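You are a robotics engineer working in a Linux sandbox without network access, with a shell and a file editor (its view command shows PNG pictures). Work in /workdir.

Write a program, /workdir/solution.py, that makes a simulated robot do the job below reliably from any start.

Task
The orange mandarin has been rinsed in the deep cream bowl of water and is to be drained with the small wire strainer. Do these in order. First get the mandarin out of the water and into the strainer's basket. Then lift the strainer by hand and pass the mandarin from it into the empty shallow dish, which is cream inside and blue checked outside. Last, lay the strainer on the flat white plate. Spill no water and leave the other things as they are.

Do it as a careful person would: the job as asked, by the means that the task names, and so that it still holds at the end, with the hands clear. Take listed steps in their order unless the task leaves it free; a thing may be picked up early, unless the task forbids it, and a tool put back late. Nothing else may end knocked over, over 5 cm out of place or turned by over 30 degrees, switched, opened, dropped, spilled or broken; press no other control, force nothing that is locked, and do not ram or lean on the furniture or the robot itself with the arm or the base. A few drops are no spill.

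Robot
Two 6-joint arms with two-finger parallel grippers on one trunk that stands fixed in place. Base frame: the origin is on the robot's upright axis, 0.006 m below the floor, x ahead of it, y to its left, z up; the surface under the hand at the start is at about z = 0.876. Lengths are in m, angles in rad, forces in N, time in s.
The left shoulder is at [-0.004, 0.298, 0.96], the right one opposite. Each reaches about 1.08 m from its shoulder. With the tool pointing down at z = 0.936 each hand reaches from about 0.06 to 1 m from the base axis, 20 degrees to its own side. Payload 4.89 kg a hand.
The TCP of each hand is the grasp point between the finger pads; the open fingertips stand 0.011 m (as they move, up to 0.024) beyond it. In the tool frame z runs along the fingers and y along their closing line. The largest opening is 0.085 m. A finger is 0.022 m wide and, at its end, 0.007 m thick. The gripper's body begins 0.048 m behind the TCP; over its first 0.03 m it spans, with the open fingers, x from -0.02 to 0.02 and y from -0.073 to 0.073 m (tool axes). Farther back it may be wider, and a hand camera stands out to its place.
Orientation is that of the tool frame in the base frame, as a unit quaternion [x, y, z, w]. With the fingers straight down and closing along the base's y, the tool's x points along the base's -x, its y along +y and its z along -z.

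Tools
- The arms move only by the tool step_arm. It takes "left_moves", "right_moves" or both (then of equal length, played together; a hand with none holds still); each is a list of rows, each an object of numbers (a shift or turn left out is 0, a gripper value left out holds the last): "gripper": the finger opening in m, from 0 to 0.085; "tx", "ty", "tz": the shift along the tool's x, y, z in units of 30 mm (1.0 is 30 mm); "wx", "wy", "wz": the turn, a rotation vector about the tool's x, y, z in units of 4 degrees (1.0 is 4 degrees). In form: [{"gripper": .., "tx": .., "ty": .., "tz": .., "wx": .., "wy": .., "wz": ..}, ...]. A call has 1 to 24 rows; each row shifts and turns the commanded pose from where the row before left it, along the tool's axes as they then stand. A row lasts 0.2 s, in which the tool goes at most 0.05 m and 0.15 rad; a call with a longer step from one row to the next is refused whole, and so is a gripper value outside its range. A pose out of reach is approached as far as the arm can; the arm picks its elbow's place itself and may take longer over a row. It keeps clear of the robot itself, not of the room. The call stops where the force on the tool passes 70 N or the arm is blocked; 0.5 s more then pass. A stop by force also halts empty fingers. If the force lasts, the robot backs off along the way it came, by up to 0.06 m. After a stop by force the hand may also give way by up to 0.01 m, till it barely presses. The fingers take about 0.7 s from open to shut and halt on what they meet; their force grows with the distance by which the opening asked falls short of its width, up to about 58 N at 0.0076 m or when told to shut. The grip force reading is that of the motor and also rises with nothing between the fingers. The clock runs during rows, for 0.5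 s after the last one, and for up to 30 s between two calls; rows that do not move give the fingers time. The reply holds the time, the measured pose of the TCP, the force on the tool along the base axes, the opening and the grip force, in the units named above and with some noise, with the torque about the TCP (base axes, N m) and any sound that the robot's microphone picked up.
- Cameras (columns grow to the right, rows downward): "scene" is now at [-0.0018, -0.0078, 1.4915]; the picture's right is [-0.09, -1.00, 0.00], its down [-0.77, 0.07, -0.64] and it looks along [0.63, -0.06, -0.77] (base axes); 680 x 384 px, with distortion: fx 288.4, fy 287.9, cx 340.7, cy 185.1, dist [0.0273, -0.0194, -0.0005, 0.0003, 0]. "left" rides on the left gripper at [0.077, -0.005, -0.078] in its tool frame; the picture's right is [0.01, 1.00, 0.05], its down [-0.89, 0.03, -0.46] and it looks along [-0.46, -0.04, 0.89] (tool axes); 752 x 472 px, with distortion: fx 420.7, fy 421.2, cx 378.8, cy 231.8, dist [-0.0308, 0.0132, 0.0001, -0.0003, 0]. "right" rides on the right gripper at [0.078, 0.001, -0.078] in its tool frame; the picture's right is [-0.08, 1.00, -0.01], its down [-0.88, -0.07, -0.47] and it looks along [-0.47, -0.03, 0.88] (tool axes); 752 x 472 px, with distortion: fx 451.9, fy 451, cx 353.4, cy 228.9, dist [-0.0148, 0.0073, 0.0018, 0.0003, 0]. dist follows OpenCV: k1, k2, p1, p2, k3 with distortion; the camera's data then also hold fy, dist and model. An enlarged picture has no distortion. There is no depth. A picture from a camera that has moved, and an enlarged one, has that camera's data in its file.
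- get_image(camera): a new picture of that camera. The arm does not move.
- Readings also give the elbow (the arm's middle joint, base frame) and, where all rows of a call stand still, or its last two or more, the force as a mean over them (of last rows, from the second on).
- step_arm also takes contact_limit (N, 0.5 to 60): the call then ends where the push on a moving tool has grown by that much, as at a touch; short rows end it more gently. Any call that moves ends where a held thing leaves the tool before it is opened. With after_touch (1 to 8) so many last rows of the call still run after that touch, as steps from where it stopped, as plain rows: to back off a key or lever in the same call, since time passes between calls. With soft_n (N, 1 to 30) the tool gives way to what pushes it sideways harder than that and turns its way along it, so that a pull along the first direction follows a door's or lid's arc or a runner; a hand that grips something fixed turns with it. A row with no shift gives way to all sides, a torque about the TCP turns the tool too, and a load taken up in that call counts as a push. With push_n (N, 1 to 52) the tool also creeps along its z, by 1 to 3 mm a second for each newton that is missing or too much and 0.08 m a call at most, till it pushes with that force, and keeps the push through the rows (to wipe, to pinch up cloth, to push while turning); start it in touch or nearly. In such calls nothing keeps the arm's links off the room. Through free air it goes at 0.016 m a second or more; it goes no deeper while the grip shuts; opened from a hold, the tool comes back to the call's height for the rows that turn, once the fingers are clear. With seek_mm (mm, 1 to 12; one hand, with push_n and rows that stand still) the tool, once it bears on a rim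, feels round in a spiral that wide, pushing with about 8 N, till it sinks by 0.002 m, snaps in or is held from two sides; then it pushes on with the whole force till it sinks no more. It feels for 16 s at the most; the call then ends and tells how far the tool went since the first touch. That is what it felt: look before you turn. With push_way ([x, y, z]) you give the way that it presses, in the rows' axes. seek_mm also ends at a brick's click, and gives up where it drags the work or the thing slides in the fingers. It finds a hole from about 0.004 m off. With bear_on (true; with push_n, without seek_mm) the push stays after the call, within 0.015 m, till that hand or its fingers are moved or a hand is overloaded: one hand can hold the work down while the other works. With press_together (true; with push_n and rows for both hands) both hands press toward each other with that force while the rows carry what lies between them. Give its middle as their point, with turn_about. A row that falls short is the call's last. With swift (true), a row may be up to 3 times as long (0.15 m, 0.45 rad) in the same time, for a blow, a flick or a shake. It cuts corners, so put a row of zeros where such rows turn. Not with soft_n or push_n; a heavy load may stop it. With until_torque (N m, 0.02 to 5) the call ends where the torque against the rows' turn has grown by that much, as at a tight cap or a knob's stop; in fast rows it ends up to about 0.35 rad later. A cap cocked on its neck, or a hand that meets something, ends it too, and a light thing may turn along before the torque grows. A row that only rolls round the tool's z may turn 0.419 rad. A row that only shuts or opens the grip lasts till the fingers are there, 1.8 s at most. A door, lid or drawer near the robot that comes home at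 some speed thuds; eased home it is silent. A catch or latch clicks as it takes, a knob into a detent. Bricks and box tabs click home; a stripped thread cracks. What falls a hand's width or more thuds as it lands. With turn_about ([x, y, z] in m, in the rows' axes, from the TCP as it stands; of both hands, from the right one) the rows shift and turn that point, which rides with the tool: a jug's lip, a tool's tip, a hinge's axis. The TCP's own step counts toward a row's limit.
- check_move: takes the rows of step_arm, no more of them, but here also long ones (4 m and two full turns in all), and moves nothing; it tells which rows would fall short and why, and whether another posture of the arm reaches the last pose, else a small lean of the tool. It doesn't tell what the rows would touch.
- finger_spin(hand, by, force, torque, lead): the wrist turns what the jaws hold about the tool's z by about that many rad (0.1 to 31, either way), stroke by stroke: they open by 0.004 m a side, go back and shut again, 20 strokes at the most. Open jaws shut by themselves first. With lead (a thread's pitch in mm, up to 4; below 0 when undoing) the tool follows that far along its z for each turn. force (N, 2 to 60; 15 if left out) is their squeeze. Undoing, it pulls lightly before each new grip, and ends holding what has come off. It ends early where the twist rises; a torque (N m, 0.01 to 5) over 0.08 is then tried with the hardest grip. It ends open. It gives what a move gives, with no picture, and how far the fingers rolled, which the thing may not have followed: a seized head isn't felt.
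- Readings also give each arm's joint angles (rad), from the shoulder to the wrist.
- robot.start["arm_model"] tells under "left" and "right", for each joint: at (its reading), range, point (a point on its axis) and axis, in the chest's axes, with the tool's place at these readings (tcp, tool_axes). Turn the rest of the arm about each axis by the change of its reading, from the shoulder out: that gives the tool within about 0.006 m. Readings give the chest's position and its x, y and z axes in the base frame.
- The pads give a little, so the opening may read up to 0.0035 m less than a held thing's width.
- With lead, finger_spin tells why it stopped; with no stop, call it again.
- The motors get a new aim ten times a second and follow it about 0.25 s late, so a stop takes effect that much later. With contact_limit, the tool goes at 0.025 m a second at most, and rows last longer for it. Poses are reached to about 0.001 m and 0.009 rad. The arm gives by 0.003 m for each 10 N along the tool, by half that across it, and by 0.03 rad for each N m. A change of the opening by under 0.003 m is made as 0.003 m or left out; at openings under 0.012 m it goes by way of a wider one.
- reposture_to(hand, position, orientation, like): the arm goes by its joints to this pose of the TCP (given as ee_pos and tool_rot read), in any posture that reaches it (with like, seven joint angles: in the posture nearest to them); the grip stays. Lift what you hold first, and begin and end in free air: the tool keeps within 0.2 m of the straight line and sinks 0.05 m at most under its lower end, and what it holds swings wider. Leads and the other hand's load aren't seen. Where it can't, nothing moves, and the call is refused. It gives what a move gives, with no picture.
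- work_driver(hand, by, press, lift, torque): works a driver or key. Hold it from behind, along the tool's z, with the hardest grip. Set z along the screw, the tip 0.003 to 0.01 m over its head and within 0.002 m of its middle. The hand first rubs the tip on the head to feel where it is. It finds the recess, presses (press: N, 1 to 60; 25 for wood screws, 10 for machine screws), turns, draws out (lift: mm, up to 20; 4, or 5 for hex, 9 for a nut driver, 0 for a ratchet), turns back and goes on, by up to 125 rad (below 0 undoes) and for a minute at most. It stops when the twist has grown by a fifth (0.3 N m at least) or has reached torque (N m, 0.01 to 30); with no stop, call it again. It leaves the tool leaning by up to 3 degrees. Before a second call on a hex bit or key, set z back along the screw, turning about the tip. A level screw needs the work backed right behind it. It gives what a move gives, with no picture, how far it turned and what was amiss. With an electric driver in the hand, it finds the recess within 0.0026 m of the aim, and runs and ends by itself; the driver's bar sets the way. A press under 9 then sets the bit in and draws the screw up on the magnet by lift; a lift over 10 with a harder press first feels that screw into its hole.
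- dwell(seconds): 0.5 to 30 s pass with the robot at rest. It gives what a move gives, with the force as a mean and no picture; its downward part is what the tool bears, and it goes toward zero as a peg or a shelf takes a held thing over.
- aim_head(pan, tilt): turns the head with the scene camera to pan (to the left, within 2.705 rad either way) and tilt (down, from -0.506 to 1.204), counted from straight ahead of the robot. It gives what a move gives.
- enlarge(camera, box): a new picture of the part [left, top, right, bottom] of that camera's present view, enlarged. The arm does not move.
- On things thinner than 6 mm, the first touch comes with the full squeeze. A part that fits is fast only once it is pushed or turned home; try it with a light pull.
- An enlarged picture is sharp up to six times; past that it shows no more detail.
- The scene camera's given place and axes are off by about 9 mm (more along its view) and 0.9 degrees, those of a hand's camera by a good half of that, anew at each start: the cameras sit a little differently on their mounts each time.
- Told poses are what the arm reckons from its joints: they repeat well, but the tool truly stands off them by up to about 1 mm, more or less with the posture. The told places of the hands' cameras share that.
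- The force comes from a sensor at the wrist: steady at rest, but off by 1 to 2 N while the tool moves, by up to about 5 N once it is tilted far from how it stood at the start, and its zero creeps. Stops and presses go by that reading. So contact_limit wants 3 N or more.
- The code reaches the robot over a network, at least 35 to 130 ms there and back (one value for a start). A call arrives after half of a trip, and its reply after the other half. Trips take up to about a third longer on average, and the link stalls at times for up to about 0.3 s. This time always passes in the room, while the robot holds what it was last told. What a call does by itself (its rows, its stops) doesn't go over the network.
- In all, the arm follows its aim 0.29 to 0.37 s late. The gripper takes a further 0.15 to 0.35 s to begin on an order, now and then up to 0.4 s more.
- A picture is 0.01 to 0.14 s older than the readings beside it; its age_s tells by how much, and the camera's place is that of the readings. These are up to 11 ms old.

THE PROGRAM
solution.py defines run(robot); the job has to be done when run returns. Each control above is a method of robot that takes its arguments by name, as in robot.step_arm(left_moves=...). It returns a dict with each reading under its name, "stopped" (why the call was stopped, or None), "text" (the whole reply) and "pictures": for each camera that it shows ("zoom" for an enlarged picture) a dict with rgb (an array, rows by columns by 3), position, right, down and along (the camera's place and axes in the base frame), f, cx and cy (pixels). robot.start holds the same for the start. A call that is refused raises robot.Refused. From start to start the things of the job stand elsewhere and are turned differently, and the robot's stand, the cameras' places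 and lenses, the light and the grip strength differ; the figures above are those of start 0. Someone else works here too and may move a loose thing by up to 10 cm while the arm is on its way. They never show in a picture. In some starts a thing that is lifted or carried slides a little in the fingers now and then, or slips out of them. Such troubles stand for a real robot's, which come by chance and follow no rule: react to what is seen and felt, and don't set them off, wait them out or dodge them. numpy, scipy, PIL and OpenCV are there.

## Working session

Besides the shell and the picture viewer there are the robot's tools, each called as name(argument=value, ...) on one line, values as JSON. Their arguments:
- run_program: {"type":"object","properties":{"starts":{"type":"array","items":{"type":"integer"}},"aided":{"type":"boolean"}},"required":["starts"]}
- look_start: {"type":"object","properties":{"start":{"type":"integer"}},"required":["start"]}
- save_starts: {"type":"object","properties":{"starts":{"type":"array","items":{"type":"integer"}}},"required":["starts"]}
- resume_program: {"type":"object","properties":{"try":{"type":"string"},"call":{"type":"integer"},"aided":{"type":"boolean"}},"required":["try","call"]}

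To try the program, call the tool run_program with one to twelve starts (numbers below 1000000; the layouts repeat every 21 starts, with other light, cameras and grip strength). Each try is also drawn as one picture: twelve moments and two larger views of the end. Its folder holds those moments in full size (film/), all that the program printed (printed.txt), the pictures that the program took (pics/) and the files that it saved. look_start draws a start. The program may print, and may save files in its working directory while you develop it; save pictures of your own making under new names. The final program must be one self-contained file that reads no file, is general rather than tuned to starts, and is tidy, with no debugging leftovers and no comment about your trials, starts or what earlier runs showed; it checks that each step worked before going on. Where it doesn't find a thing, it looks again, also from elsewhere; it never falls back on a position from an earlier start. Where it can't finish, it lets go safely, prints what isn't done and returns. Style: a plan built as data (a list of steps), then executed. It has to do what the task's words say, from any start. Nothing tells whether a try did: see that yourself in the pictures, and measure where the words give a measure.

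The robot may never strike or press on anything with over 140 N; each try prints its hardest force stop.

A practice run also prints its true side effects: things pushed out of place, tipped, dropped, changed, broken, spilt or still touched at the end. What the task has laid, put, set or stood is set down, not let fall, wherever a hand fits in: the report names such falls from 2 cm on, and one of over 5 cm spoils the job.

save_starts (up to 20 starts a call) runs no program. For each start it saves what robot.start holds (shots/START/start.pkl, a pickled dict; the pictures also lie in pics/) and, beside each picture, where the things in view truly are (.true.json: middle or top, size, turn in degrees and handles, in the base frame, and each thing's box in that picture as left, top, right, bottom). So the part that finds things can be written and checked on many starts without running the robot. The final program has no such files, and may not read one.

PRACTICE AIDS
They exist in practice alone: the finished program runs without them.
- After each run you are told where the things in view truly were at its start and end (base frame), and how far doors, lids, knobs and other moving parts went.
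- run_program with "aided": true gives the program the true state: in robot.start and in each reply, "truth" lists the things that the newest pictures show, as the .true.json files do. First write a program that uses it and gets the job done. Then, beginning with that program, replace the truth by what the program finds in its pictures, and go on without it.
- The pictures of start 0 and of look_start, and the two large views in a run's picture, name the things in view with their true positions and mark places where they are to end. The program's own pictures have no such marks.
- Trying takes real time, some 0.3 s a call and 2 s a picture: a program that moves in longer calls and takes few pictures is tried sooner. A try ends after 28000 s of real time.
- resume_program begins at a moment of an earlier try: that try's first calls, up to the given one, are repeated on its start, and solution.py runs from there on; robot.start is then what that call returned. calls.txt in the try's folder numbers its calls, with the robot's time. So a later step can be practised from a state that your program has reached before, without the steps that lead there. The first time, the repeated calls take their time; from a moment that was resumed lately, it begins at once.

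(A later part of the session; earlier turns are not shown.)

```bash
cd /workdir/dev; wc -l p*.py dbg.py; cat build.sh; cat p6_job.py
```

```text
   68 p1_geom.py
   72 p2_shapes.py
  146 p3_view.py
  215 p4_find.py
  185 p5_hand.py
  643 p6_job.py
    9 pv.py
   60 dbg.py
 1398 total
cd /workdir/dev; cat p1_geom.py p2_shapes.py p3_view.py p4_find.py p5_hand.py p6_job.py > V.py
if [ "$1" = final ]; then cp V.py ../solution.py; else cat V.py dbg.py > ../solution.py; fi; python3 -c "import V"
# ---------------------------------------------------------------- the job

ROUGH_LEVEL = 0.87      # the counter's height is only roughly known until it has been touched
HEADROOM = 0.115        # hands and loads cross the counter at this height, above the mugs
GRIP_POINT = np.array([-0.072, 0, -0.001])
FRUIT_IN_HAND = np.array([0, 0, 0.01])
HANDLE_OPENING, FRUIT_OPENING = 0.04, 0.077
FRUIT_SQUASH, FIRM_HOLD = 0.007, 10.0   # the peel gives: closing this far under its width holds it without bruising
COMPASS = np.arange(0, 360, 15) * DEG

# hover is where the hand takes its last look, way the tool poses of the action itself.
Option = namedtuple("Option", "cost hand hover way")


def cheapest(options, what):
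    best = min(options, key=lambda option: option.cost, default=None)
    if best is None or not np.isfinite(best.cost):
        raise Setback(f"{what} is out of reach")
    return best


def least_cost(options):
    return min((option.cost for option in options), default=np.inf)


def handle_grasp(lean, skew=0.0):
    """Tool pose in the strainer's frame: across the handle, leaning toward its end, the camera over the basket."""
    depth = 0.011 + 0.006 * abs(np.sin(lean))
    return (shift(*GRIP_POINT) @ turn(HANDLE_SLOPE * Y) @ turn(skew * Z) @ turn(-lean * Y) @ turn(np.pi * X)
            @ shift(z=-depth))


class Job:
    def __init__(self, robot):
        self.link = Link(robot)
        self.hands = [Hand(self.link, side) for side in HANDS]
        self.hand = self.hands[0]
        self.calibrated = self.level_felt = False
        self.level = ROUGH_LEVEL
        self.clutter = Clutter()
        self.things = {}
        self.mandarin_in = None

    # ---- moving

    def cross(self, hand, goal):
        hull = hand.hull()
        hang = -min((hull @ pose[2, :3]).min() for pose in (hand.tool, goal))
        near = apart(place(hand.tool), place(goal)) < 0.025 and np.linalg.norm(turn_between(hand.tool, goal)) < 0.3
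        way = [goal] if near else hand.arm.route(hand.tool, goal, self.level + HEADROOM + hang)
        hand.move(way, CAREFUL if hand.load else BRISK)

    def park(self, hand):
        goal = shift(*PARKING[hand.side], ROUGH_LEVEL + 0.33) @ FINGERS_DOWN
        if np.linalg.norm(place(hand.tool) - place(goal)) > 0.02:
            self.cross(hand, goal)

    def go(self, hand, goal):
        """Take a hand to a pose, with the other one out of its way."""
        for other in self.hands:
            if other is not hand:
                self.park(other)
        self.hand = hand
        self.cross(hand, goal)

    def rise(self, height, pace=CAREFUL):
        self.hand.move([shift(z=height) @ self.hand.tool], pace)

    def rate(self, hand, hover, way, hull, heights, extra=0.0):
        """An option with its cost: the arm's strain, and how hand and wrist crowd other things."""
        cost = hand.arm.strain([shift(z=0.07) @ hover, hover, *way]) + extra
        if np.isfinite(cost):
            for pose in way[::4] + way[-1:]:
                wrists = hand.arm.posture(pose)[2][:, None] + circle(0.045, 4)[:, 0] - 0.06 * Z
                points = np.concatenate([transform(pose, hull), wrists.reshape(-1, 3)])
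                cost += self.clutter.risk(heights, points - self.level * Z) / (len(way[::4]) + 1)
        return Option(cost, hand, hover, way)

    # ---- looking

    def viewpoint(self, hands, point, distance):
        options = []
        for hand in hands:
            bearing = np.arctan2(*(point - hand.arm.base)[1::-1])
            for yaw, lean in itertools.product(COMPASS[::2], np.array([0, 15, 30]) * DEG):
                facing = turn(bearing * Z) @ turn(-lean * Y) @ turn(yaw * Z) @ FINGERS_DOWN
                pose = shift(*point) @ facing @ shift(*-place(hand.mount) - distance * hand.gaze)
                effort = 0.2 * np.linalg.norm(turn_between(hand.tool, pose)) + apart(place(hand.tool), place(pose))
                beyond = 20 * max(0, pose[0, 3] - 0.7)
                options.append(Option(hand.arm.strain([pose]) + effort + beyond + lean, hand, pose, []))
        return cheapest(options, "the viewpoint")

    def note_mandarin(self, view, sighting):
        """Work out from a sighting what the mandarin lies in, and where."""
        def rest_in(name):
            if name == "strainer":
                return transform(self.things[name], FRUIT_SEAT), 0.016
            vessel = VESSELS[name]
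            return place(self.things[name]) + (FRUIT_HALF_HEIGHT + vessel.floor - vessel.height) * Z, vessel.radius - 0.015

        def outside(name):
            rest, room = rest_in(name)
            return apart(sighting.at_height(rest[2]), rest) - room

        height, self.mandarin_in = self.level + FRUIT_HALF_HEIGHT, None
        self.things.setdefault("bowl", shift(*sighting.at_height(height)[:2], self.level + VESSELS["bowl"].height))
        for name in ("strainer", *VESSELS):
            if name in self.things and outside(name) < 0.1:
                self.spot(view, name)
                if outside(name) < 0:
                    height, self.mandarin_in = rest_in(name)[0][2], name
                    break
        self.things["mandarin"] = shift(*sighting.at_height(height))

    def spot(self, view, name, anywhere=False):
        """Look for a thing in a picture, near its last place or anywhere; tells whether it was found."""
        guess = None if anywhere else self.things.get(name)
        region = WORK_AREA if guess is None else around(place(guess), 0.14)
        if name == "mandarin":
            sighting = find_mandarin(view, self.level + 0.035)
            if sighting:
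                self.note_mandarin(view, sighting)
            return sighting is not None
        sightings, clear = orange_sightings(view), view.clear.copy()
        for sighting in sightings:
            view.hide(sighting.hull)
        if name == "strainer":
            fit = find_strainer(view, region, self.level, guess)
        else:
            others = [self.things.get(other) for other in VESSELS if other != name]
            fit = find_vessel(view, name, region, self.level, guess, others)
        view.clear = clear
        if fit:
            self.things[name] = fit.pose
        return fit is not None

    def head_views(self, name):
        """Enlarged pictures of parts of the counter, the likeliest for that thing first."""
        def enlarged(region):
            corners = whole.project(list(itertools.product(*region, [self.level + 0.02])))
            box = np.clip([corners.min(0), corners.max(0)], 0, np.subtract(whole.rgb.shape[1::-1], 1))
            return View(self.link.picture("scene", box.ravel()))

        whole = View(self.link.picture("scene"))
        self.clutter.add(whole, self.level, self.things)
        parts = (enlarged(((0.3, 1.0), (y - 0.3, y + 0.3))) for y in self.nearest_first(name, (-0.3, 0.03, 0.36)))
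        if name != "strainer":
            return parts
        # Its wires are told from other things only in a close-up.
        hints = sorted((hint for part in parts for hint in strainer_hints(part, WORK_AREA, self.level)[:3]),
                       key=lambda hint: -hint[0])
        return (enlarged(around(transform(pose, STRAINER_MIDDLE), 0.12)) for _, pose in hints[:5])

    def nearest_first(self, name, ys):
        last_y = self.things[name][1, 3] if name in self.things else 0.0
        return sorted(ys, key=lambda y: abs(y - last_y))

    def search_views(self, name):
        """Pictures from ever other places: the head's, the head's with the arm moved aside, then the hands' from above."""
        yield from self.head_views(name)
        if self.hand.load:
            for aside in (-0.12, 0.24):
                self.cross(self.hand, shift(-0.03, aside if self.hand.side == "right" else -aside, 0.06) @ self.hand.tool)
                yield from self.head_views(name)
                yield self.hand_view()
            return
        self.park(self.hand)
        yield from self.head_views(name)
        for y, x in itertools.product(self.nearest_first(name, (-0.44, -0.22, 0.0, 0.22, 0.44)), (0.48, 0.76)):
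            option = self.viewpoint(self.hands, np.array([x, y, self.level]), 0.45)
            self.go(option.hand, option.hover)
            yield self.hand_view()

    def search(self, name, views=None):
        """Find a thing anywhere; views that are passed in again go on after the picture that showed it."""
        if not any(self.spot(view, name, anywhere=True) for view in views or self.search_views(name)):
            raise Setback(f"the {name} is nowhere to be seen")

    def hand_view(self):
        view = self.hand.view()
        if self.holding("strainer"):
            self.measure_strainer_grip(view)
            view.hide(view.project(transform(self.hand.tool @ self.hand.load.pose, BASKET_BODY)))
        elif self.holding("mandarin"):
            self.check_fruit_grip(view)
        return view

    def inspect(self, name, hands=None):
        """Measure a thing from above with an empty hand; returns the picture."""
        views = self.search_views(name)
        for _ in range(6):
            target = transform(self.things[name], STRAINER_MIDDLE) if name == "strainer" else place(self.things[name])
            option = self.viewpoint(hands or self.hands, target, 0.36 if name == "plate" else 0.31)
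            self.go(option.hand, option.hover)
            view, before = self.hand_view(), place(self.things[name])
            self.clutter.add(view, self.level, self.things)
            if not self.spot(view, name):
                self.search(name, views)
            elif apart(before, place(self.things[name])) < 0.06:
                return view
        raise Setback(f"the {name} can't be made out from above")

    def still_there(self, name):
        """Whether a new picture from the hand confirms a thing's place; None if it doesn't show the thing."""
        view, before = self.hand_view(), self.things[name]
        if not self.spot(view, name):
            return None
        now = self.things[name]
        return bool(apart(place(before), place(now)) < 0.007 and abs(wrap(heading(now) - heading(before))) < 8 * DEG)

    def close_in(self, name, options):
        """Hover at the best option for a thing, following the thing if it has moved; returns that option."""
        views = self.search_views(name)
        for _ in range(6):
            rated = options()
            best = cheapest(rated, f"the {name}")
            self.go(best.hand, best.hover)
            confirmed = self.still_there(name)
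            if confirmed:
                refined = next(new for old, new in zip(rated, options()) if old is best)
                if np.isfinite(refined.cost):
                    return refined
            elif confirmed is None:
                self.rise(0.1)
                if not self.spot(self.hand_view(), name):
                    self.search(name, views)
        raise Setback(f"the {name} isn't where it was seen")

    # ---- what the hand holds

    def holding(self, name):
        return self.hand.load is not None and self.hand.load.name == name

    def lost(self, name):
        self.things[name] = self.hand.tool @ self.hand.load.pose
        self.hand.load = None
        return Setback(f"the {name} is no longer in the hand")

    def check_fruit_grip(self, view):
        hand = self.hand
        if hand.squeeze < 1.5 and not self.shows_orange(view, place(hand.tool @ hand.load.pose)):
            raise self.lost("mandarin")

    def measure_strainer_grip(self, view):
        """Between flat pads the handle can only slide and pitch; see how it sits now."""
        hand = self.hand
        if hand.opening < 0.004:
            raise self.lost("strainer")
        guess = hand.tool @ hand.load.pose @ shift(*GRIP_POINT)
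        spread = (0.008, 0.001, 0.002, 0.03, 0.15, 0.03, 0.003)
        fits = []
        for slide, pitch in itertools.product((0, 0.01, -0.01), (0, 0.2)):
            fits.append(fit_outline(view, STRAINER - GRIP_POINT, guess @ shift(slide) @ turn(pitch * Y), spread))
            if fits[0].support > 0.85:
                break
        fit = best_fit(fits)
        if fit:
            grip = inverse(hand.tool) @ fit.pose @ shift(*-GRIP_POINT)
            if np.linalg.norm(place(grip) - place(hand.load.pose)) > 0.003:
                hand.load = hand.load._replace(pose=grip)

    @staticmethod
    def shows_orange(view, centre):
        """Whether the picture is orange where a mandarin at that place would be; None if it is out of view."""
        pixels = view.project(centre + np.concatenate([circle(r, 12)[:, 0] for r in (0.018, 0.023)])
                              @ view.camera[:3, :3].T)
        shown = view.shows(pixels)
        return bool(view.sample(view.orange, pixels)[shown].mean() > 0.5) if shown.sum() > 1 else None

    # ---- ways of doing each thing

    def fruit_grasps(self, hand):
        centre, heights = place(self.things["mandarin"]), self.clutter.heights(self.things)
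        bearing = np.arctan2(*(centre - hand.arm.base)[1::-1])
        hull, options = np.concatenate(hand_parts(FRUIT_OPENING)), []
        if self.mandarin_in:
            off_middle = (centre - place(self.things[self.mandarin_in]))[:2]
            heights[self.clutter.distances(place(self.things[self.mandarin_in])) < 0.11] = 0
        for yaw, lean in itertools.product(COMPASS, (0, 12 * DEG)):
            grasp = shift(*centre) @ turn(bearing * Z) @ turn(-lean * Y) @ turn(yaw * Z) @ FINGERS_DOWN @ shift(*-FRUIT_IN_HAND)
            to_wall = 100 * abs(grasp[:2, 1] @ off_middle) if self.mandarin_in else 0
            options.append(self.rate(hand, grasp @ shift(z=-0.085), [grasp], hull, heights, 8 * lean + to_wall))
        return options

    def seatings(self, hand, middle):
        """Ways to set the mandarin, held at middle in the tool's frame, into the basket."""
        strainer, heights = self.things["strainer"], self.clutter.heights(self.things)
        over_rim = max(FRUIT_SEAT[2], fingertip_reach(2 * FRUIT_RADIUS) - middle[2] + 0.003)
        upright = np.cross(Z, strainer[2, :3])
        hull, options = np.concatenate(hand_parts(FRUIT_OPENING)), []
        for yaw, share in itertools.product(COMPASS, (0, 1)):
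            seat = (strainer @ shift(z=over_rim) @ turn(share * upright) @ turn(yaw * Z) @ FINGERS_DOWN @ shift(*-middle))
            askew = (0.5 + 2 * share) * np.sin(yaw) ** 2 + share
            options.append(self.rate(hand, shift(z=0.05) @ seat @ shift(-0.02), [seat], hull, heights, askew))
        return options

    def handle_grasps(self, hand, leans, favourite):
        strainer, heights = self.things["strainer"], self.clutter.heights(self.things)
< truncated lines 311-331 >
...se(grip)
        options = []
        for spin in (shift(*centre) @ turn(yaw * Z) for yaw in COMPASS):
            hemmed_in = np.mean(self.clutter.lookup(heights, transform(spin, np.outer((0.09, 0.12, 0.16), X))) != 0)
            options.append(self.rate(hand, spin @ hover, [spin @ pose for pose in way], hull, heights, 0.6 * hemmed_in))
        return options

    def layings(self, hand, grip):
        """Ways to lay the strainer across the plate: the basket in its hollow, the handle on its rim."""
        plate, heights = VESSELS["plate"], self.clutter.heights(self.things)
        centre = place(self.things["plate"]) + (plate.floor - plate.height) * Z
        heights[heights == plate.height] = 0
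        hull = np.concatenate(hand_parts(HANDLE_OPENING) + [transform(grip, STRAINER_BODY)])
        rests = [shift(*centre) @ turn(yaw * Z) @ shift(0.04, 0, 0.038) @ turn(-9.5 * DEG * Y) @ inverse(grip)
                 for yaw in COMPASS]
        return [self.rate(hand, shift(z=0.11) @ rest, [rest], hull, heights) for rest in rests]

    def nearest_turn(self, options):
        """Favour the options that the loaded hand reaches with little turning."""
        roll = self.hand.arm.posture(self.hand.tool)[1]
        return [o._replace(cost=o.cost + 0.15 * abs(self.hand.arm.posture(o.hover)[1] - roll)) for o in options]

    # ---- handling the strainer

    def grip_handle(self, options):
        self.hand.set_opening(HANDLE_OPENING)
        option = self.close_in("strainer", options)
        hand, grasp = option.hand, option.way[0]
        hand.move([grasp @ shift(z=-0.04), grasp], SLOW, contact_limit=5)
        if not self.still_there("strainer"):
            raise Setback("the handle isn't between the fingers")
        hand.play([{"gripper": float(opening)} for opening in np.arange(HANDLE_OPENING - 0.004, 0.013, -0.004)])
        hand.set_opening(0)
        if not 0.008 < hand.opening < 0.026:
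            raise Setback("the fingers missed the handle")
        held = inverse(hand.tool) @ self.things.pop("strainer") @ shift(*GRIP_POINT)
        pitch = np.arctan2(held[2, 0], held[0, 0])
        squared = shift(held[0, 3], 0, held[2, 3]) @ turn(np.pi * X) @ turn(pitch * Y) @ shift(*-GRIP_POINT)
        hand.load = Load("strainer", squared, STRAINER_BODY)
        self.rise(0.025, SLOW)

    def set_down(self, rest):
        """Lower the load toward the tool pose at which it should rest, and let go where it touches."""
        hand, name = self.hand, self.hand.load.name
        hand.move([shift(z=0.09) @ rest], CAREFUL)
        hand.move([shift(z=0.02) @ rest], SLOW, contact_limit=4)
        hand.lower_to_touch(shift(z=-0.008) @ rest)
        self.things[name], hand.load = hand.tool @ hand.load.pose, None
        self.let_go(HANDLE_OPENING if name == "strainer" else FRUIT_OPENING)

    def let_go(self, opening):
        hand = self.hand
        hand.play([{"gripper": float(value)} for value in np.arange(hand.opening + 0.003, opening, 0.004)])
        hand.set_opening(opening)
        hand.move([hand.tool @ shift(z=-0.03)], SLOW)
        self.rise(0.05)

    def set_on_counter(self, taker):
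        """Set the load down on a bare stretch where the taker can grasp it."""
        hand, load = self.hand, self.hand.load
        clutter = Clutter()
        clutter.add(View(self.link.picture("scene")), self.level, {})
        heights = clutter.heights(self.things)
        spots = clutter.cells[::8, ::8][clutter.room(heights)[::8, ::8] > 0.07]
        heights = ndimage.maximum_filter(np.abs(heights), 13)
        hull = np.concatenate(hand_parts(HANDLE_OPENING) + [transform(load.pose, load.body)])
        posture = shift(0.045) @ STRAINER_LYING if load.name == "strainer" else shift(z=FRUIT_HALF_HEIGHT)
        middle = np.mean([place(pose) for name, pose in self.things.items() if name != "plate"], 0)
        options = []
        for spot, yaw in itertools.product(sorted(spots, key=lambda p: apart(p, middle))[:24], COMPASS[::2]):
            lying = shift(*spot[:2], self.level) @ turn(yaw * Z) @ posture
            rest, regrasp = lying @ inverse(load.pose), lying @ handle_grasp(20 * DEG)
            onward = taker.arm.strain([shift(z=0.13) @ regrasp, regrasp])
            options.append(self.rate(hand, shift(z=0.11) @ rest, [rest], hull, heights, 2 * onward))
        option = cheapest(self.nearest_turn(options), "a bare stretch of the counter")
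        self.go(hand, option.hover)
        self.hand_view()
        self.set_down(option.way[0] @ load.pose @ inverse(hand.load.pose))

    # ---- the steps

    def get_ready(self):
        self.link.call("aim_head", pan=0.0, tilt=0.82)
        for hand in self.hands:
            hand.set_opening(0.085)
            self.park(hand)
            for _ in range(3):
                if hand.calibrate():
                    break
                hand.move([shift(0.02, -0.15 * hand.tool[1, 3], -0.03) @ hand.tool], BRISK)
            else:
                raise Setback(f"the {hand.side} camera doesn't show the fingers clearly")
        self.calibrated = True

    def survey(self):
        for name in ("mandarin", "dish", "plate", "strainer"):
            self.search(name)

    def touch_counter(self):
        clutter = Clutter()
        clutter.add(View(self.link.picture("scene")), self.level, {})
        merit = np.minimum(clutter.room(clutter.heights(self.things)), 0.13)
        merit -= 0.1 * clutter.distances(place(self.things["bowl"]))
        spot = clutter.cells[np.unravel_index(merit.argmax(), merit.shape)]
        pose = shift(*spot[:2], ROUGH_LEVEL + fingertip_reach(0.018)) @ FINGERS_DOWN
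        hand = min(self.hands, key=lambda h: apart(h.arm.base, spot))
        hand.set_opening(0.018)
        self.go(hand, shift(z=HEADROOM) @ pose)
        hand.move([shift(z=0.025) @ pose], SLOW, contact_limit=4)
        if not hand.lower_to_touch(shift(z=-0.03) @ pose):
            raise Setback("the counter wasn't felt")
        level = hand.tool[2, 3] - fingertip_reach(hand.opening)
        self.things = {name: shift(z=level - self.level) @ pose for name, pose in self.things.items()}
        self.level, self.level_felt = level, True
        self.rise(0.06)

    def take_mandarin(self):
        def whole_cost(hand):
            return least_cost(self.fruit_grasps(hand)) + least_cost(self.seatings(hand, FRUIT_IN_HAND))

        self.free_hand()
        self.inspect("strainer")
        if "mandarin" not in self.things:
            self.search("mandarin")
        hand = min(self.hands, key=whole_cost)
        hand.set_opening(FRUIT_OPENING)
        self.inspect("mandarin", [hand])
        grasp = self.close_in("mandarin", lambda: self.fruit_grasps(hand)).way[0]
        if hand.follow([grasp @ shift(z=-0.06), grasp], SLOW, contact_limit=4):
            if np.linalg.norm(place(hand.tool) - place(grasp)) > 0.006:
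                raise Setback("the fingers met something before they were round the mandarin")
            self.rise(0.001, SLOW)
        for opening in np.arange(2 * FRUIT_RADIUS - FRUIT_SQUASH, 0.04, -0.003):
            hand.set_opening(opening)
            if hand.squeeze > FIRM_HOLD:
                break
        else:
            raise Setback("the fingers missed the mandarin")
        hand.load = Load("mandarin", inverse(hand.tool) @ self.things.pop("mandarin"), FRUIT_BODY)
        self.rise(0.06, SLOW)

    def seat_mandarin(self):
        hand = self.hand
        seat = self.close_in("strainer", lambda: self.nearest_turn(self.seatings(hand, place(hand.load.pose)))).way[0]
        hand.move([shift(z=0.035) @ seat, shift(z=0.016) @ seat], SLOW, contact_limit=4)
        if not self.still_there("strainer"):
            raise Setback("the basket isn't under the mandarin")
        hand.lower_to_touch(seat)
        self.things["mandarin"], hand.load = shift(*place(hand.tool @ hand.load.pose)), None
        self.let_go(FRUIT_OPENING)

    def lift_strainer(self):
        def grasps(hand):
            return self.handle_grasps(hand, (25, 30, 35, 40), 35)

        def whole_cost(hand):
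            best = min(grasps(hand), key=lambda option: option.cost)
            grip = inverse(best.way[0]) @ self.things["strainer"]
            return best.cost + least_cost(self.pourings(hand, grip)) + min(least_cost(self.layings(hand, grip)), 5)

        hand = min(self.hands, key=whole_cost)
        if hand is not self.hand:
            self.inspect("strainer", [hand])
        self.grip_handle(lambda: grasps(hand))
        self.things.pop("mandarin", None)

    def tip_mandarin(self):
        hand = self.hand
        option = self.close_in("dish", lambda: self.nearest_turn(self.pourings(hand, hand.load.pose)))
        if not self.mandarin_in_lifted_basket():
            raise Setback("the mandarin has left the basket on the way")
        first = option.way[0]
        hand.move([shift(z=0.09) @ first, shift(z=0.05) @ first], GENTLE)
        if self.still_there("dish") is False:
            raise Setback("the dish isn't under the basket")
        hand.move([shift(z=0.012) @ first], SLOW, contact_limit=4)
        if not hand.lower_to_touch(shift(z=-0.012) @ first):
            raise Setback("the floor of the dish wasn't felt")
        error = hand.tool[2, 3] - first[2, 3]
        way = [shift(z=error + 0.003) @ pose for pose in option.way]
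        hand.move(way[:1], SLOW)
        hand.follow(way, Pace(0.005, 0.025), contact_limit=8)
        hand.move([shift(z=0.06) @ hand.tool], SLOW)
        beside = min((option.hover @ shift(y=y) for y in (-0.12, 0.12)), key=lambda pose: hand.arm.strain([pose]))
        hand.move([option.hover, beside], CAREFUL)

    def ready_strainer(self):
        """Get the strainer into a hand that reaches the plate, by way of the counter."""
        if self.strainer_can_reach_plate():
            return
        taker = self.plate_hand()
        if self.holding("strainer"):
            self.set_on_counter(taker)
        self.inspect("strainer", [taker])
        self.grip_handle(lambda: self.handle_grasps(taker, (-10, 0, 10, 20, 30), 20))

    def lay_strainer(self):
        hand = self.hand
        self.set_down(self.close_in("plate", lambda: self.nearest_turn(self.layings(hand, hand.load.pose))).way[0])

    def withdraw(self):
        for hand in self.hands:
            self.park(hand)

    # ---- their checks

    def cameras_ready(self):
        return self.calibrated

    def things_found(self):
        return all(name in self.things for name in ("mandarin", "strainer", *VESSELS))

    def counter_felt(self):
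        return self.level_felt

    def mandarin_in_hand(self):
        if self.holding("mandarin"):
            self.hand_view()
        return self.holding("mandarin")

    def mandarin_in_basket(self):
        self.free_hand_of("strainer")
        return not self.hand.load and self.spot(self.inspect("strainer"), "mandarin") and self.mandarin_in == "strainer"

    def mandarin_in_lifted_basket(self):
        if not self.holding("strainer"):
            return False
        view = self.hand.view()
        self.measure_strainer_grip(view)
        seat = transform(self.hand.tool @ self.hand.load.pose, FRUIT_SEAT)
        seen = self.shows_orange(view, seat)
        return self.shows_orange(View(self.link.picture("scene")), seat) if seen is None else seen

    def mandarin_in_dish(self):
        if self.mandarin_in_lifted_basket():
            return False
        views = itertools.chain([self.hand_view()], self.search_views("dish"))
        return any(self.spot(view, "mandarin") for view in views) and self.mandarin_in == "dish"

    def plate_hand(self):
        if "plate" not in self.things:
            self.search("plate")
        return min(self.hands, key=lambda hand: apart(hand.arm.base, place(self.things["plate"])))

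    def strainer_can_reach_plate(self):
        if not self.holding("strainer"):
            return False
        self.hand_view()
        bearable = np.inf if self.hand is self.plate_hand() else 3
        return least_cost(self.layings(self.hand, self.hand.load.pose)) < bearable

    def strainer_on_plate(self):
        return not self.hand.load and self.spot(self.inspect("plate"), "strainer") and apart(
            transform(self.things["strainer"], -0.04 * X), place(self.things["plate"])) < 0.04

    def hands_clear(self):
        return all(hand.tool[2, 3] > self.level + 2 * HEADROOM for hand in self.hands)

    # ---- after a setback

    def back_off(self):
        """Get the hand up into free air, keeping only what it is known to hold."""
        hand = self.hand
        if not hand.load and hand.squeeze > 2:
            hand.set_opening(hand.opening + 0.02)
        height = self.level + HEADROOM - transform(hand.tool, hand.hull())[:, 2].min()
        if height > 0:
            self.rise(height, GENTLE)

    def free_hand_of(self, name):
        if self.holding(name):
            self.free_hand()

    def free_hand(self):
        if self.hand.load:
            self.set_on_counter(self.hand)


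# ---------------------------------------------------------------- the plan

Step = namedtuple("Step", "name act check")

PLAN = [
    Step("get ready", Job.get_ready, Job.cameras_ready),
    Step("find the things", Job.survey, Job.things_found),
    Step("feel the height of the counter", Job.touch_counter, Job.counter_felt),
    Step("take the mandarin", Job.take_mandarin, Job.mandarin_in_hand),
    Step("set the mandarin in the basket", Job.seat_mandarin, Job.mandarin_in_basket),
    Step("lift the strainer", Job.lift_strainer, Job.mandarin_in_lifted_basket),
    Step("tip the mandarin into the dish", Job.tip_mandarin, Job.mandarin_in_dish),
    Step("take the strainer in a hand that reaches the plate", Job.ready_strainer, Job.strainer_can_reach_plate),
    Step("lay the strainer on the plate", Job.lay_strainer, Job.strainer_on_plate),
    Step("withdraw the hands", Job.withdraw, Job.hands_clear),
]
MAX_SETBACKS = 8


def attempt(action, job):
    """Run an action or a check; a setback is reported and counts as failure."""
    try:
        return action(job)
    except Setback as setback:
        print(f"Setback: {setback}")
        return False


def run(robot):
    job = Job(robot)
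    index = setbacks = 0
    while index < len(PLAN) and setbacks < MAX_SETBACKS:
        step = PLAN[index]
        print(f"step: {step.name}")
        if attempt(step.act, job) is False:
            attempt(Job.back_off, job)
        if not attempt(step.check, job):
            setbacks += 1
            # Go on after the latest step whose result still holds.
            index = next((i for i in reversed(range(index)) if attempt(PLAN[i].check, job)), -1)
        index += 1
    if index == len(PLAN):
        print("Done.")
        return
    for action in (Job.back_off, Job.free_hand, Job.withdraw):
        attempt(action, job)
    print("Not done: " + "; ".join(step.name for step in PLAN[index:-1]))
```

```bash
cd /workdir/dev; cat p5_hand.py; cat dbg.py
```

```text
# ---------------------------------------------------------------- arms

Pace = namedtuple("Pace", "stride swing")  # shift and turn per row
BRISK, CAREFUL, GENTLE = Pace(0.04, 0.13), Pace(0.022, 0.09), Pace(0.012, 0.06)
SLOW, CREEP = Pace(0.005, 0.04), Pace(0.0012, 0.02)
FINGERS_DOWN = turn(np.pi * Y)
PARKING = {"left": (0.38, 0.48), "right": (0.36, -0.62)}
Load = namedtuple("Load", "name pose body")  # what a hand holds, its pose in the tool's frame, and its hull


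class Setback(Exception):
    """A step didn't go as planned; the plan may take it up again."""


class Link:
    """The robot with its latest readings."""

    def __init__(self, robot):
        self.robot = robot
        self.readings = dict(robot.start)

    def call(self, control, **arguments):
        try:
            reply = getattr(self.robot, control)(**arguments)
        except self.robot.Refused as refusal:
            raise Setback(f"{control} was refused: {refusal}") from refusal
        self.readings.update(reply)
        return reply

    def picture(self, camera, box=None):
        if box is None:
            return self.call("get_image", camera=camera)["pictures"][camera]
        return self.call("enlarge", camera=camera, box=[int(value) for value in box])["pictures"]["zoom"]


class Arm:
    """Closed-form geometry of an arm with its elbow up and its wrist as at the start."""

    MAX_ROLL = 2.9

    def __init__(self, model, chest):
        points, axes = np.array(model["point"]), np.array(model["axis"])

        def span(a, b):
            return np.linalg.norm(np.cross(points[b] - points[a], axes[1]))

        self.base = points[0] + chest
        self.offset = (points[5] - points[0]) @ axes[1]
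        self.stretch = span(1, 3) + span(3, 4)
        self.neck = (points[6] - points[5]) @ axes[5]
        self.hand = np.linalg.norm(points[5] + self.neck * axes[5] - model["tcp"])
        self.other_upper_arm = self.base * [1, -0.7, 1]
        self.unreached = []

    def wrist(self, tool):
        return place(tool) - self.hand * tool[:3, 2]

    def posture(self, tool):
        """Strain (infinite out of reach), roll of the last joint, and the places of the three wrist joints."""
        pointing, wrist = tool[:3, 2], self.wrist(tool)
        out = wrist - self.base
        bearing = np.arctan2(out[1], out[0]) - np.arcsin(self.offset / max(np.hypot(*out[:2]), 0.2))
        across = np.array([-np.sin(bearing), np.cos(bearing), 0])
        ahead = unit(np.cross(pointing, across))
        knuckle = wrist - abs(self.neck) * ahead
        forearm = knuckle - self.offset * across
        roll = np.arctan2(tool[:3, 1] @ ahead, -tool[:3, 0] @ ahead)
        slack = self.stretch - np.linalg.norm(forearm - self.base)
        sideways = abs(pointing @ across)
        gap = min(apart(joint, self.other_upper_arm) for joint in (wrist, knuckle, forearm))
        if slack < 0.012 or gap < 0.2 or np.hypot(*out[:2]) < 0.24 or sideways > 0.9 or abs(roll) > self.MAX_ROLL:
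            strain = np.inf
        else:
            strain = 2 * max(0, 1 - slack / 0.1) ** 2 + sideways ** 4 + (roll / self.MAX_ROLL) ** 8 + 0.02 * roll ** 2
            strain += 100 * max(0, 0.3 - gap) + 20 * sum(np.linalg.norm(wrist - miss) < 0.06 for miss in self.unreached)
        return strain, roll, np.array([wrist, knuckle, forearm])

    def strain(self, poses):
        """The worst strain along a way; infinite if the last joint would have to jump."""
        strains, rolls, _ = zip(*map(self.posture, poses))
        return np.inf if np.abs(np.diff(rolls)).max(initial=0) > np.pi else max(strains)

    def route(self, start, goal, height):
        """Poses up, across at that height or above, and down, turning the way that the joints allow."""
        a, b = (shift(z=max(0, height - pose[2, 3])) @ pose for pose in (start, goal))
        twist = (b @ inverse(a))[:2, :2]
        short = np.arctan2(twist[1, 0] - twist[0, 1], twist[0, 0] + twist[1, 1])
        at_ease = self.base + 0.55 * unit(((place(a) + place(b)) / 2 - self.base) * [1, 1, 0])
        at_ease[2] = max(a[2, 3], b[2, 3])
        steps = np.linspace(0, 1, 31)
        for yaw in (short, short - np.copysign(2 * np.pi, short)):
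            tilt = turn_between(turn(yaw * Z) @ a, b)
            for begin, end in ((place(a), place(b)), (place(a), at_ease), (at_ease, place(b)), (at_ease, at_ease)):
                turning = [make_pose(begin + t * (end - begin), (turn(t * yaw * Z) @ a @ turn(t * tilt))[:3, :3])
                           for t in steps]
                if np.isfinite(self.strain(turning[1:] + [b, goal])):
                    return [a, *turning, b, goal]
        raise Setback("the arm has no way to that pose")


class Hand:
    def __init__(self, link, side):
        self.link, self.side = link, side
        self.arm = Arm(link.readings["arm_model"][side], np.array(link.readings["chest position"]))
        self.load = None
        self.correction = np.eye(4)
        view = View(link.picture(side))
        self.mount = inverse(self.tool) @ view.camera
        top_ray = view.rays([(view.centre[0], 0)])[0] @ self.tool[:3, :3]
        past_fingers = unit(np.array([0.011, self.mount[1, 3], 0.011]) - place(self.mount))
        self.gaze = unit(top_ray + past_fingers)

    @property
    def tool(self):
        readings = self.link.readings
        return make_pose(readings[self.side + "_ee_pos"], Rotation.from_quat(readings[self.side + "_tool_rot"]).as_matrix())

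    @property
    def opening(self):
        return self.link.readings[self.side + "_grip_width"]

    @property
    def squeeze(self):
        return self.link.readings[self.side + "_grasp_force"]

    def hull(self):
        """Points of the hand and its load, in the tool's frame."""
        held = [transform(self.load.pose, self.load.body)] if self.load else []
        return np.concatenate(hand_parts(self.opening) + held)

    def view(self):
        view = View(self.link.picture(self.side), self.correction)
        for part in hand_parts(self.opening)[:4]:
            view.hide(view.project(transform(self.tool, part)))
        return view

    def calibrate(self):
        """Correct the camera's told pose by the open fingers; tells whether they were clearly seen."""
        view = View(self.link.picture(self.side))
        error, support = mounting_error(view, self.tool)
        self.mount = error @ inverse(self.tool) @ view.camera
        self.correction = inverse(view.camera) @ self.tool @ self.mount
        return support > 0.85

    def play(self, rows, **options):
        for i in range(0, len(rows), 24):
            stopped = self.link.call("step_arm", **{self.side + "_moves": rows[i:i + 24]}, **options)["stopped"]
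            if stopped:
                return stopped
        return None

    def set_opening(self, opening):
        self.play([{"gripper": float(np.clip(opening, 0, 0.085))}])

    def follow(self, poses, pace, **options):
        """Go through the poses, easing in and out; returns why the robot stopped early, or None."""
        poses = [self.tool, *poses]
        legs = [(place(b) - place(a), turn_between(a, b)) for a, b in zip(poses, poses[1:])]
        marks = np.cumsum([0] + [max(np.linalg.norm(way) / pace.stride, np.linalg.norm(spin) / pace.swing, 1e-6)
                                 for way, spin in legs])
        ramp = [0.25, 0.6] if pace.stride > SLOW.stride else []
        progress = np.cumsum(ramp + [1] * int(marks[-1] + 1 - 2 * sum(ramp)) + ramp[::-1])
        rows, before = [], poses[0]
        for where in np.interp(progress / progress[-1] * marks[-1], marks, np.arange(len(poses))):
            i = min(int(where), len(legs) - 1)
            pose = shift(*legs[i][0] * (where - i)) @ poses[i] @ turn(legs[i][1] * (where - i))
            values = [*place(inverse(before) @ pose) / 0.03, *turn_between(before, pose) / (4 * DEG)]
            rows.append(dict(zip(("tx", "ty", "tz", "wx", "wy", "wz"), map(float, values))))
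            before = pose
        return self.play(rows, **options)

    def move(self, poses, pace, **options):
        """Like follow, for ways on which nothing should be met."""
        stopped = self.follow(poses, pace, **options)
        if stopped:
            raise Setback(stopped)
        if np.linalg.norm(place(self.tool) - place(poses[-1])) > 0.012:
            self.arm.unreached.append(self.arm.wrist(poses[-1]))
            raise Setback(f"the {self.side} hand fell short")

    def lower_to_touch(self, pose):
        """Creep toward the pose; tells whether something was touched on the way."""
        return self.follow([pose], CREEP, contact_limit=3) is not None




# ======== development logging
import builtins as _b, pickle as _pk, time as _tm, traceback as _tb
_log = open("log.txt", "w"); _T = {}; _pics = []; _short = []
_KEYS = {"mandarin": "mandarin", "tea strainer": "strainer", "checked dish": "dish", "side plate": "plate", "cereal bowl": "bowl"}
def print(*a):
    _b.print(*a, file=_log, flush=True)
    s = " ".join(map(str, a))
    if not s.startswith((" ", "step")): _short.append(s.replace("Setback: ", "")[:62])
def _f(v, k=1e3): return "[" + " ".join("%.1f" % (x * k) for x in v) + "]"
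_call = Link.call
def _c(self, control, **kw):
    r = _call(self, control, **kw); self.n = getattr(self, "n", 0) + 1
    for t in r.get("truth") or []:
        n = _KEYS.get(t["name"])
        if n:
            o = _T.get(n)
            if o is None or np.abs(np.subtract(o["centre"], t["centre"])).max() > 0.0015 or abs(o["tilt"] - t["tilt"]) > 1:
                print("      truth", n, t["centre"], "yaw", t["yaw"], "tilt", t["tilt"])
            _T[n] = t
    if control == "step_arm":
        h = "left" if "left_moves" in kw else "right"
        print("    #%d t%.0f %s rows %d" % (self.n, r["t"], h, len(kw[h + "_moves"])), r[h + "_ee_pos"], "w", r[h + "_grip_width"], r[h + "_grasp_force"], "F", r[h + "_force"], "q6", r[h + "_joint angles"][-1], (r["stopped"] or "")[:90], *[l for l in r["text"].split("\n") if "sound" in l or "heard" in l or "thud" in l])
    for p in (r.get("pictures") or {}).values():
        _pics.append(dict(p, n=self.n, cam=kw.get("camera"), read={k: v for k, v in self.readings.items() if k not in ("pictures", "truth", "arm_model")}, T=dict(_T)))
        print("    #%d pic %d %s" % (self.n, len(_pics) - 1, kw.get("camera")))
    return r
Link.call = _c
_bf = best_fit; _last = [None]
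def best_fit(fits):
    _last[0] = [(round(f.support, 2), round(float(f.scale), 2)) for f in fits]; return _bf(fits)
_spot = Job.spot
def _s(self, view, name, *a, **k):
    _last[0] = None; ok = _spot(self, view, name, *a, **k); e = ""
    if ok:
        P = self.things[name]; c = transform(P, [-0.0475, 0, -0.0035]) if name == "strainer" else place(P)
        e = _f(c) + (" err " + _f(c - _T[name]["centre"]) if name in _T else "")
        if name == "strainer": e += " ypr " + _f(Rotation.from_matrix(P[:3, :3]).as_euler("ZYX"), 1 / DEG)
        if name == "mandarin": e += " in %s" % (self.mandarin_in,)
    print("  spot", name, ok, e, _last[0]); return ok
Job.spot = _s
def _wrapgrip(fn):
    def w(self, view):
        _last[0] = None; r = fn(self, view); L = self.hand.load; P = self.hand.tool @ L.pose
        c = transform(P, [-0.0475, 0, -0.0035]) if L.name == "strainer" else place(P)
        print("  grip", L.name, _f(place(L.pose)), _f(Rotation.from_matrix((turn(np.pi * X) @ L.pose)[:3, :3]).as_euler("YZX"), 1 / DEG) if L.name == "strainer" else "", "err " + _f(c - _T[L.name]["centre"]) if L.name in _T else "", _last[0]); return r
    return w
Job.check_fruit_grip = _wrapgrip(Job.check_fruit_grip); Job.measure_strainer_grip = _wrapgrip(Job.measure_strainer_grip)
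_ch = cheapest
def cheapest(options, what):
    o = _ch(options, what); print("  choose", what, o.hand.side, "%.2f" % o.cost, "of", sum(np.isfinite(x.cost) for x in options)); return o
_run = run
def run(robot):
    t0 = _tm.process_time()
    try: _run(robot)
    except Exception: print("CRASH", _tb.format_exc()); _b.print(_tb.format_exc()[-600:])
    finally:
        for p in _pics: p["rgb"] = cv2.imencode(".png", np.ascontiguousarray(p["rgb"]))[1]
        _pk.dump(_pics, open("pics.pkl", "wb")); _b.print(" | ".join(_short)[-700:], "| cpu %.0f pics %d" % (_tm.process_time() - t0, len(_pics)))
```

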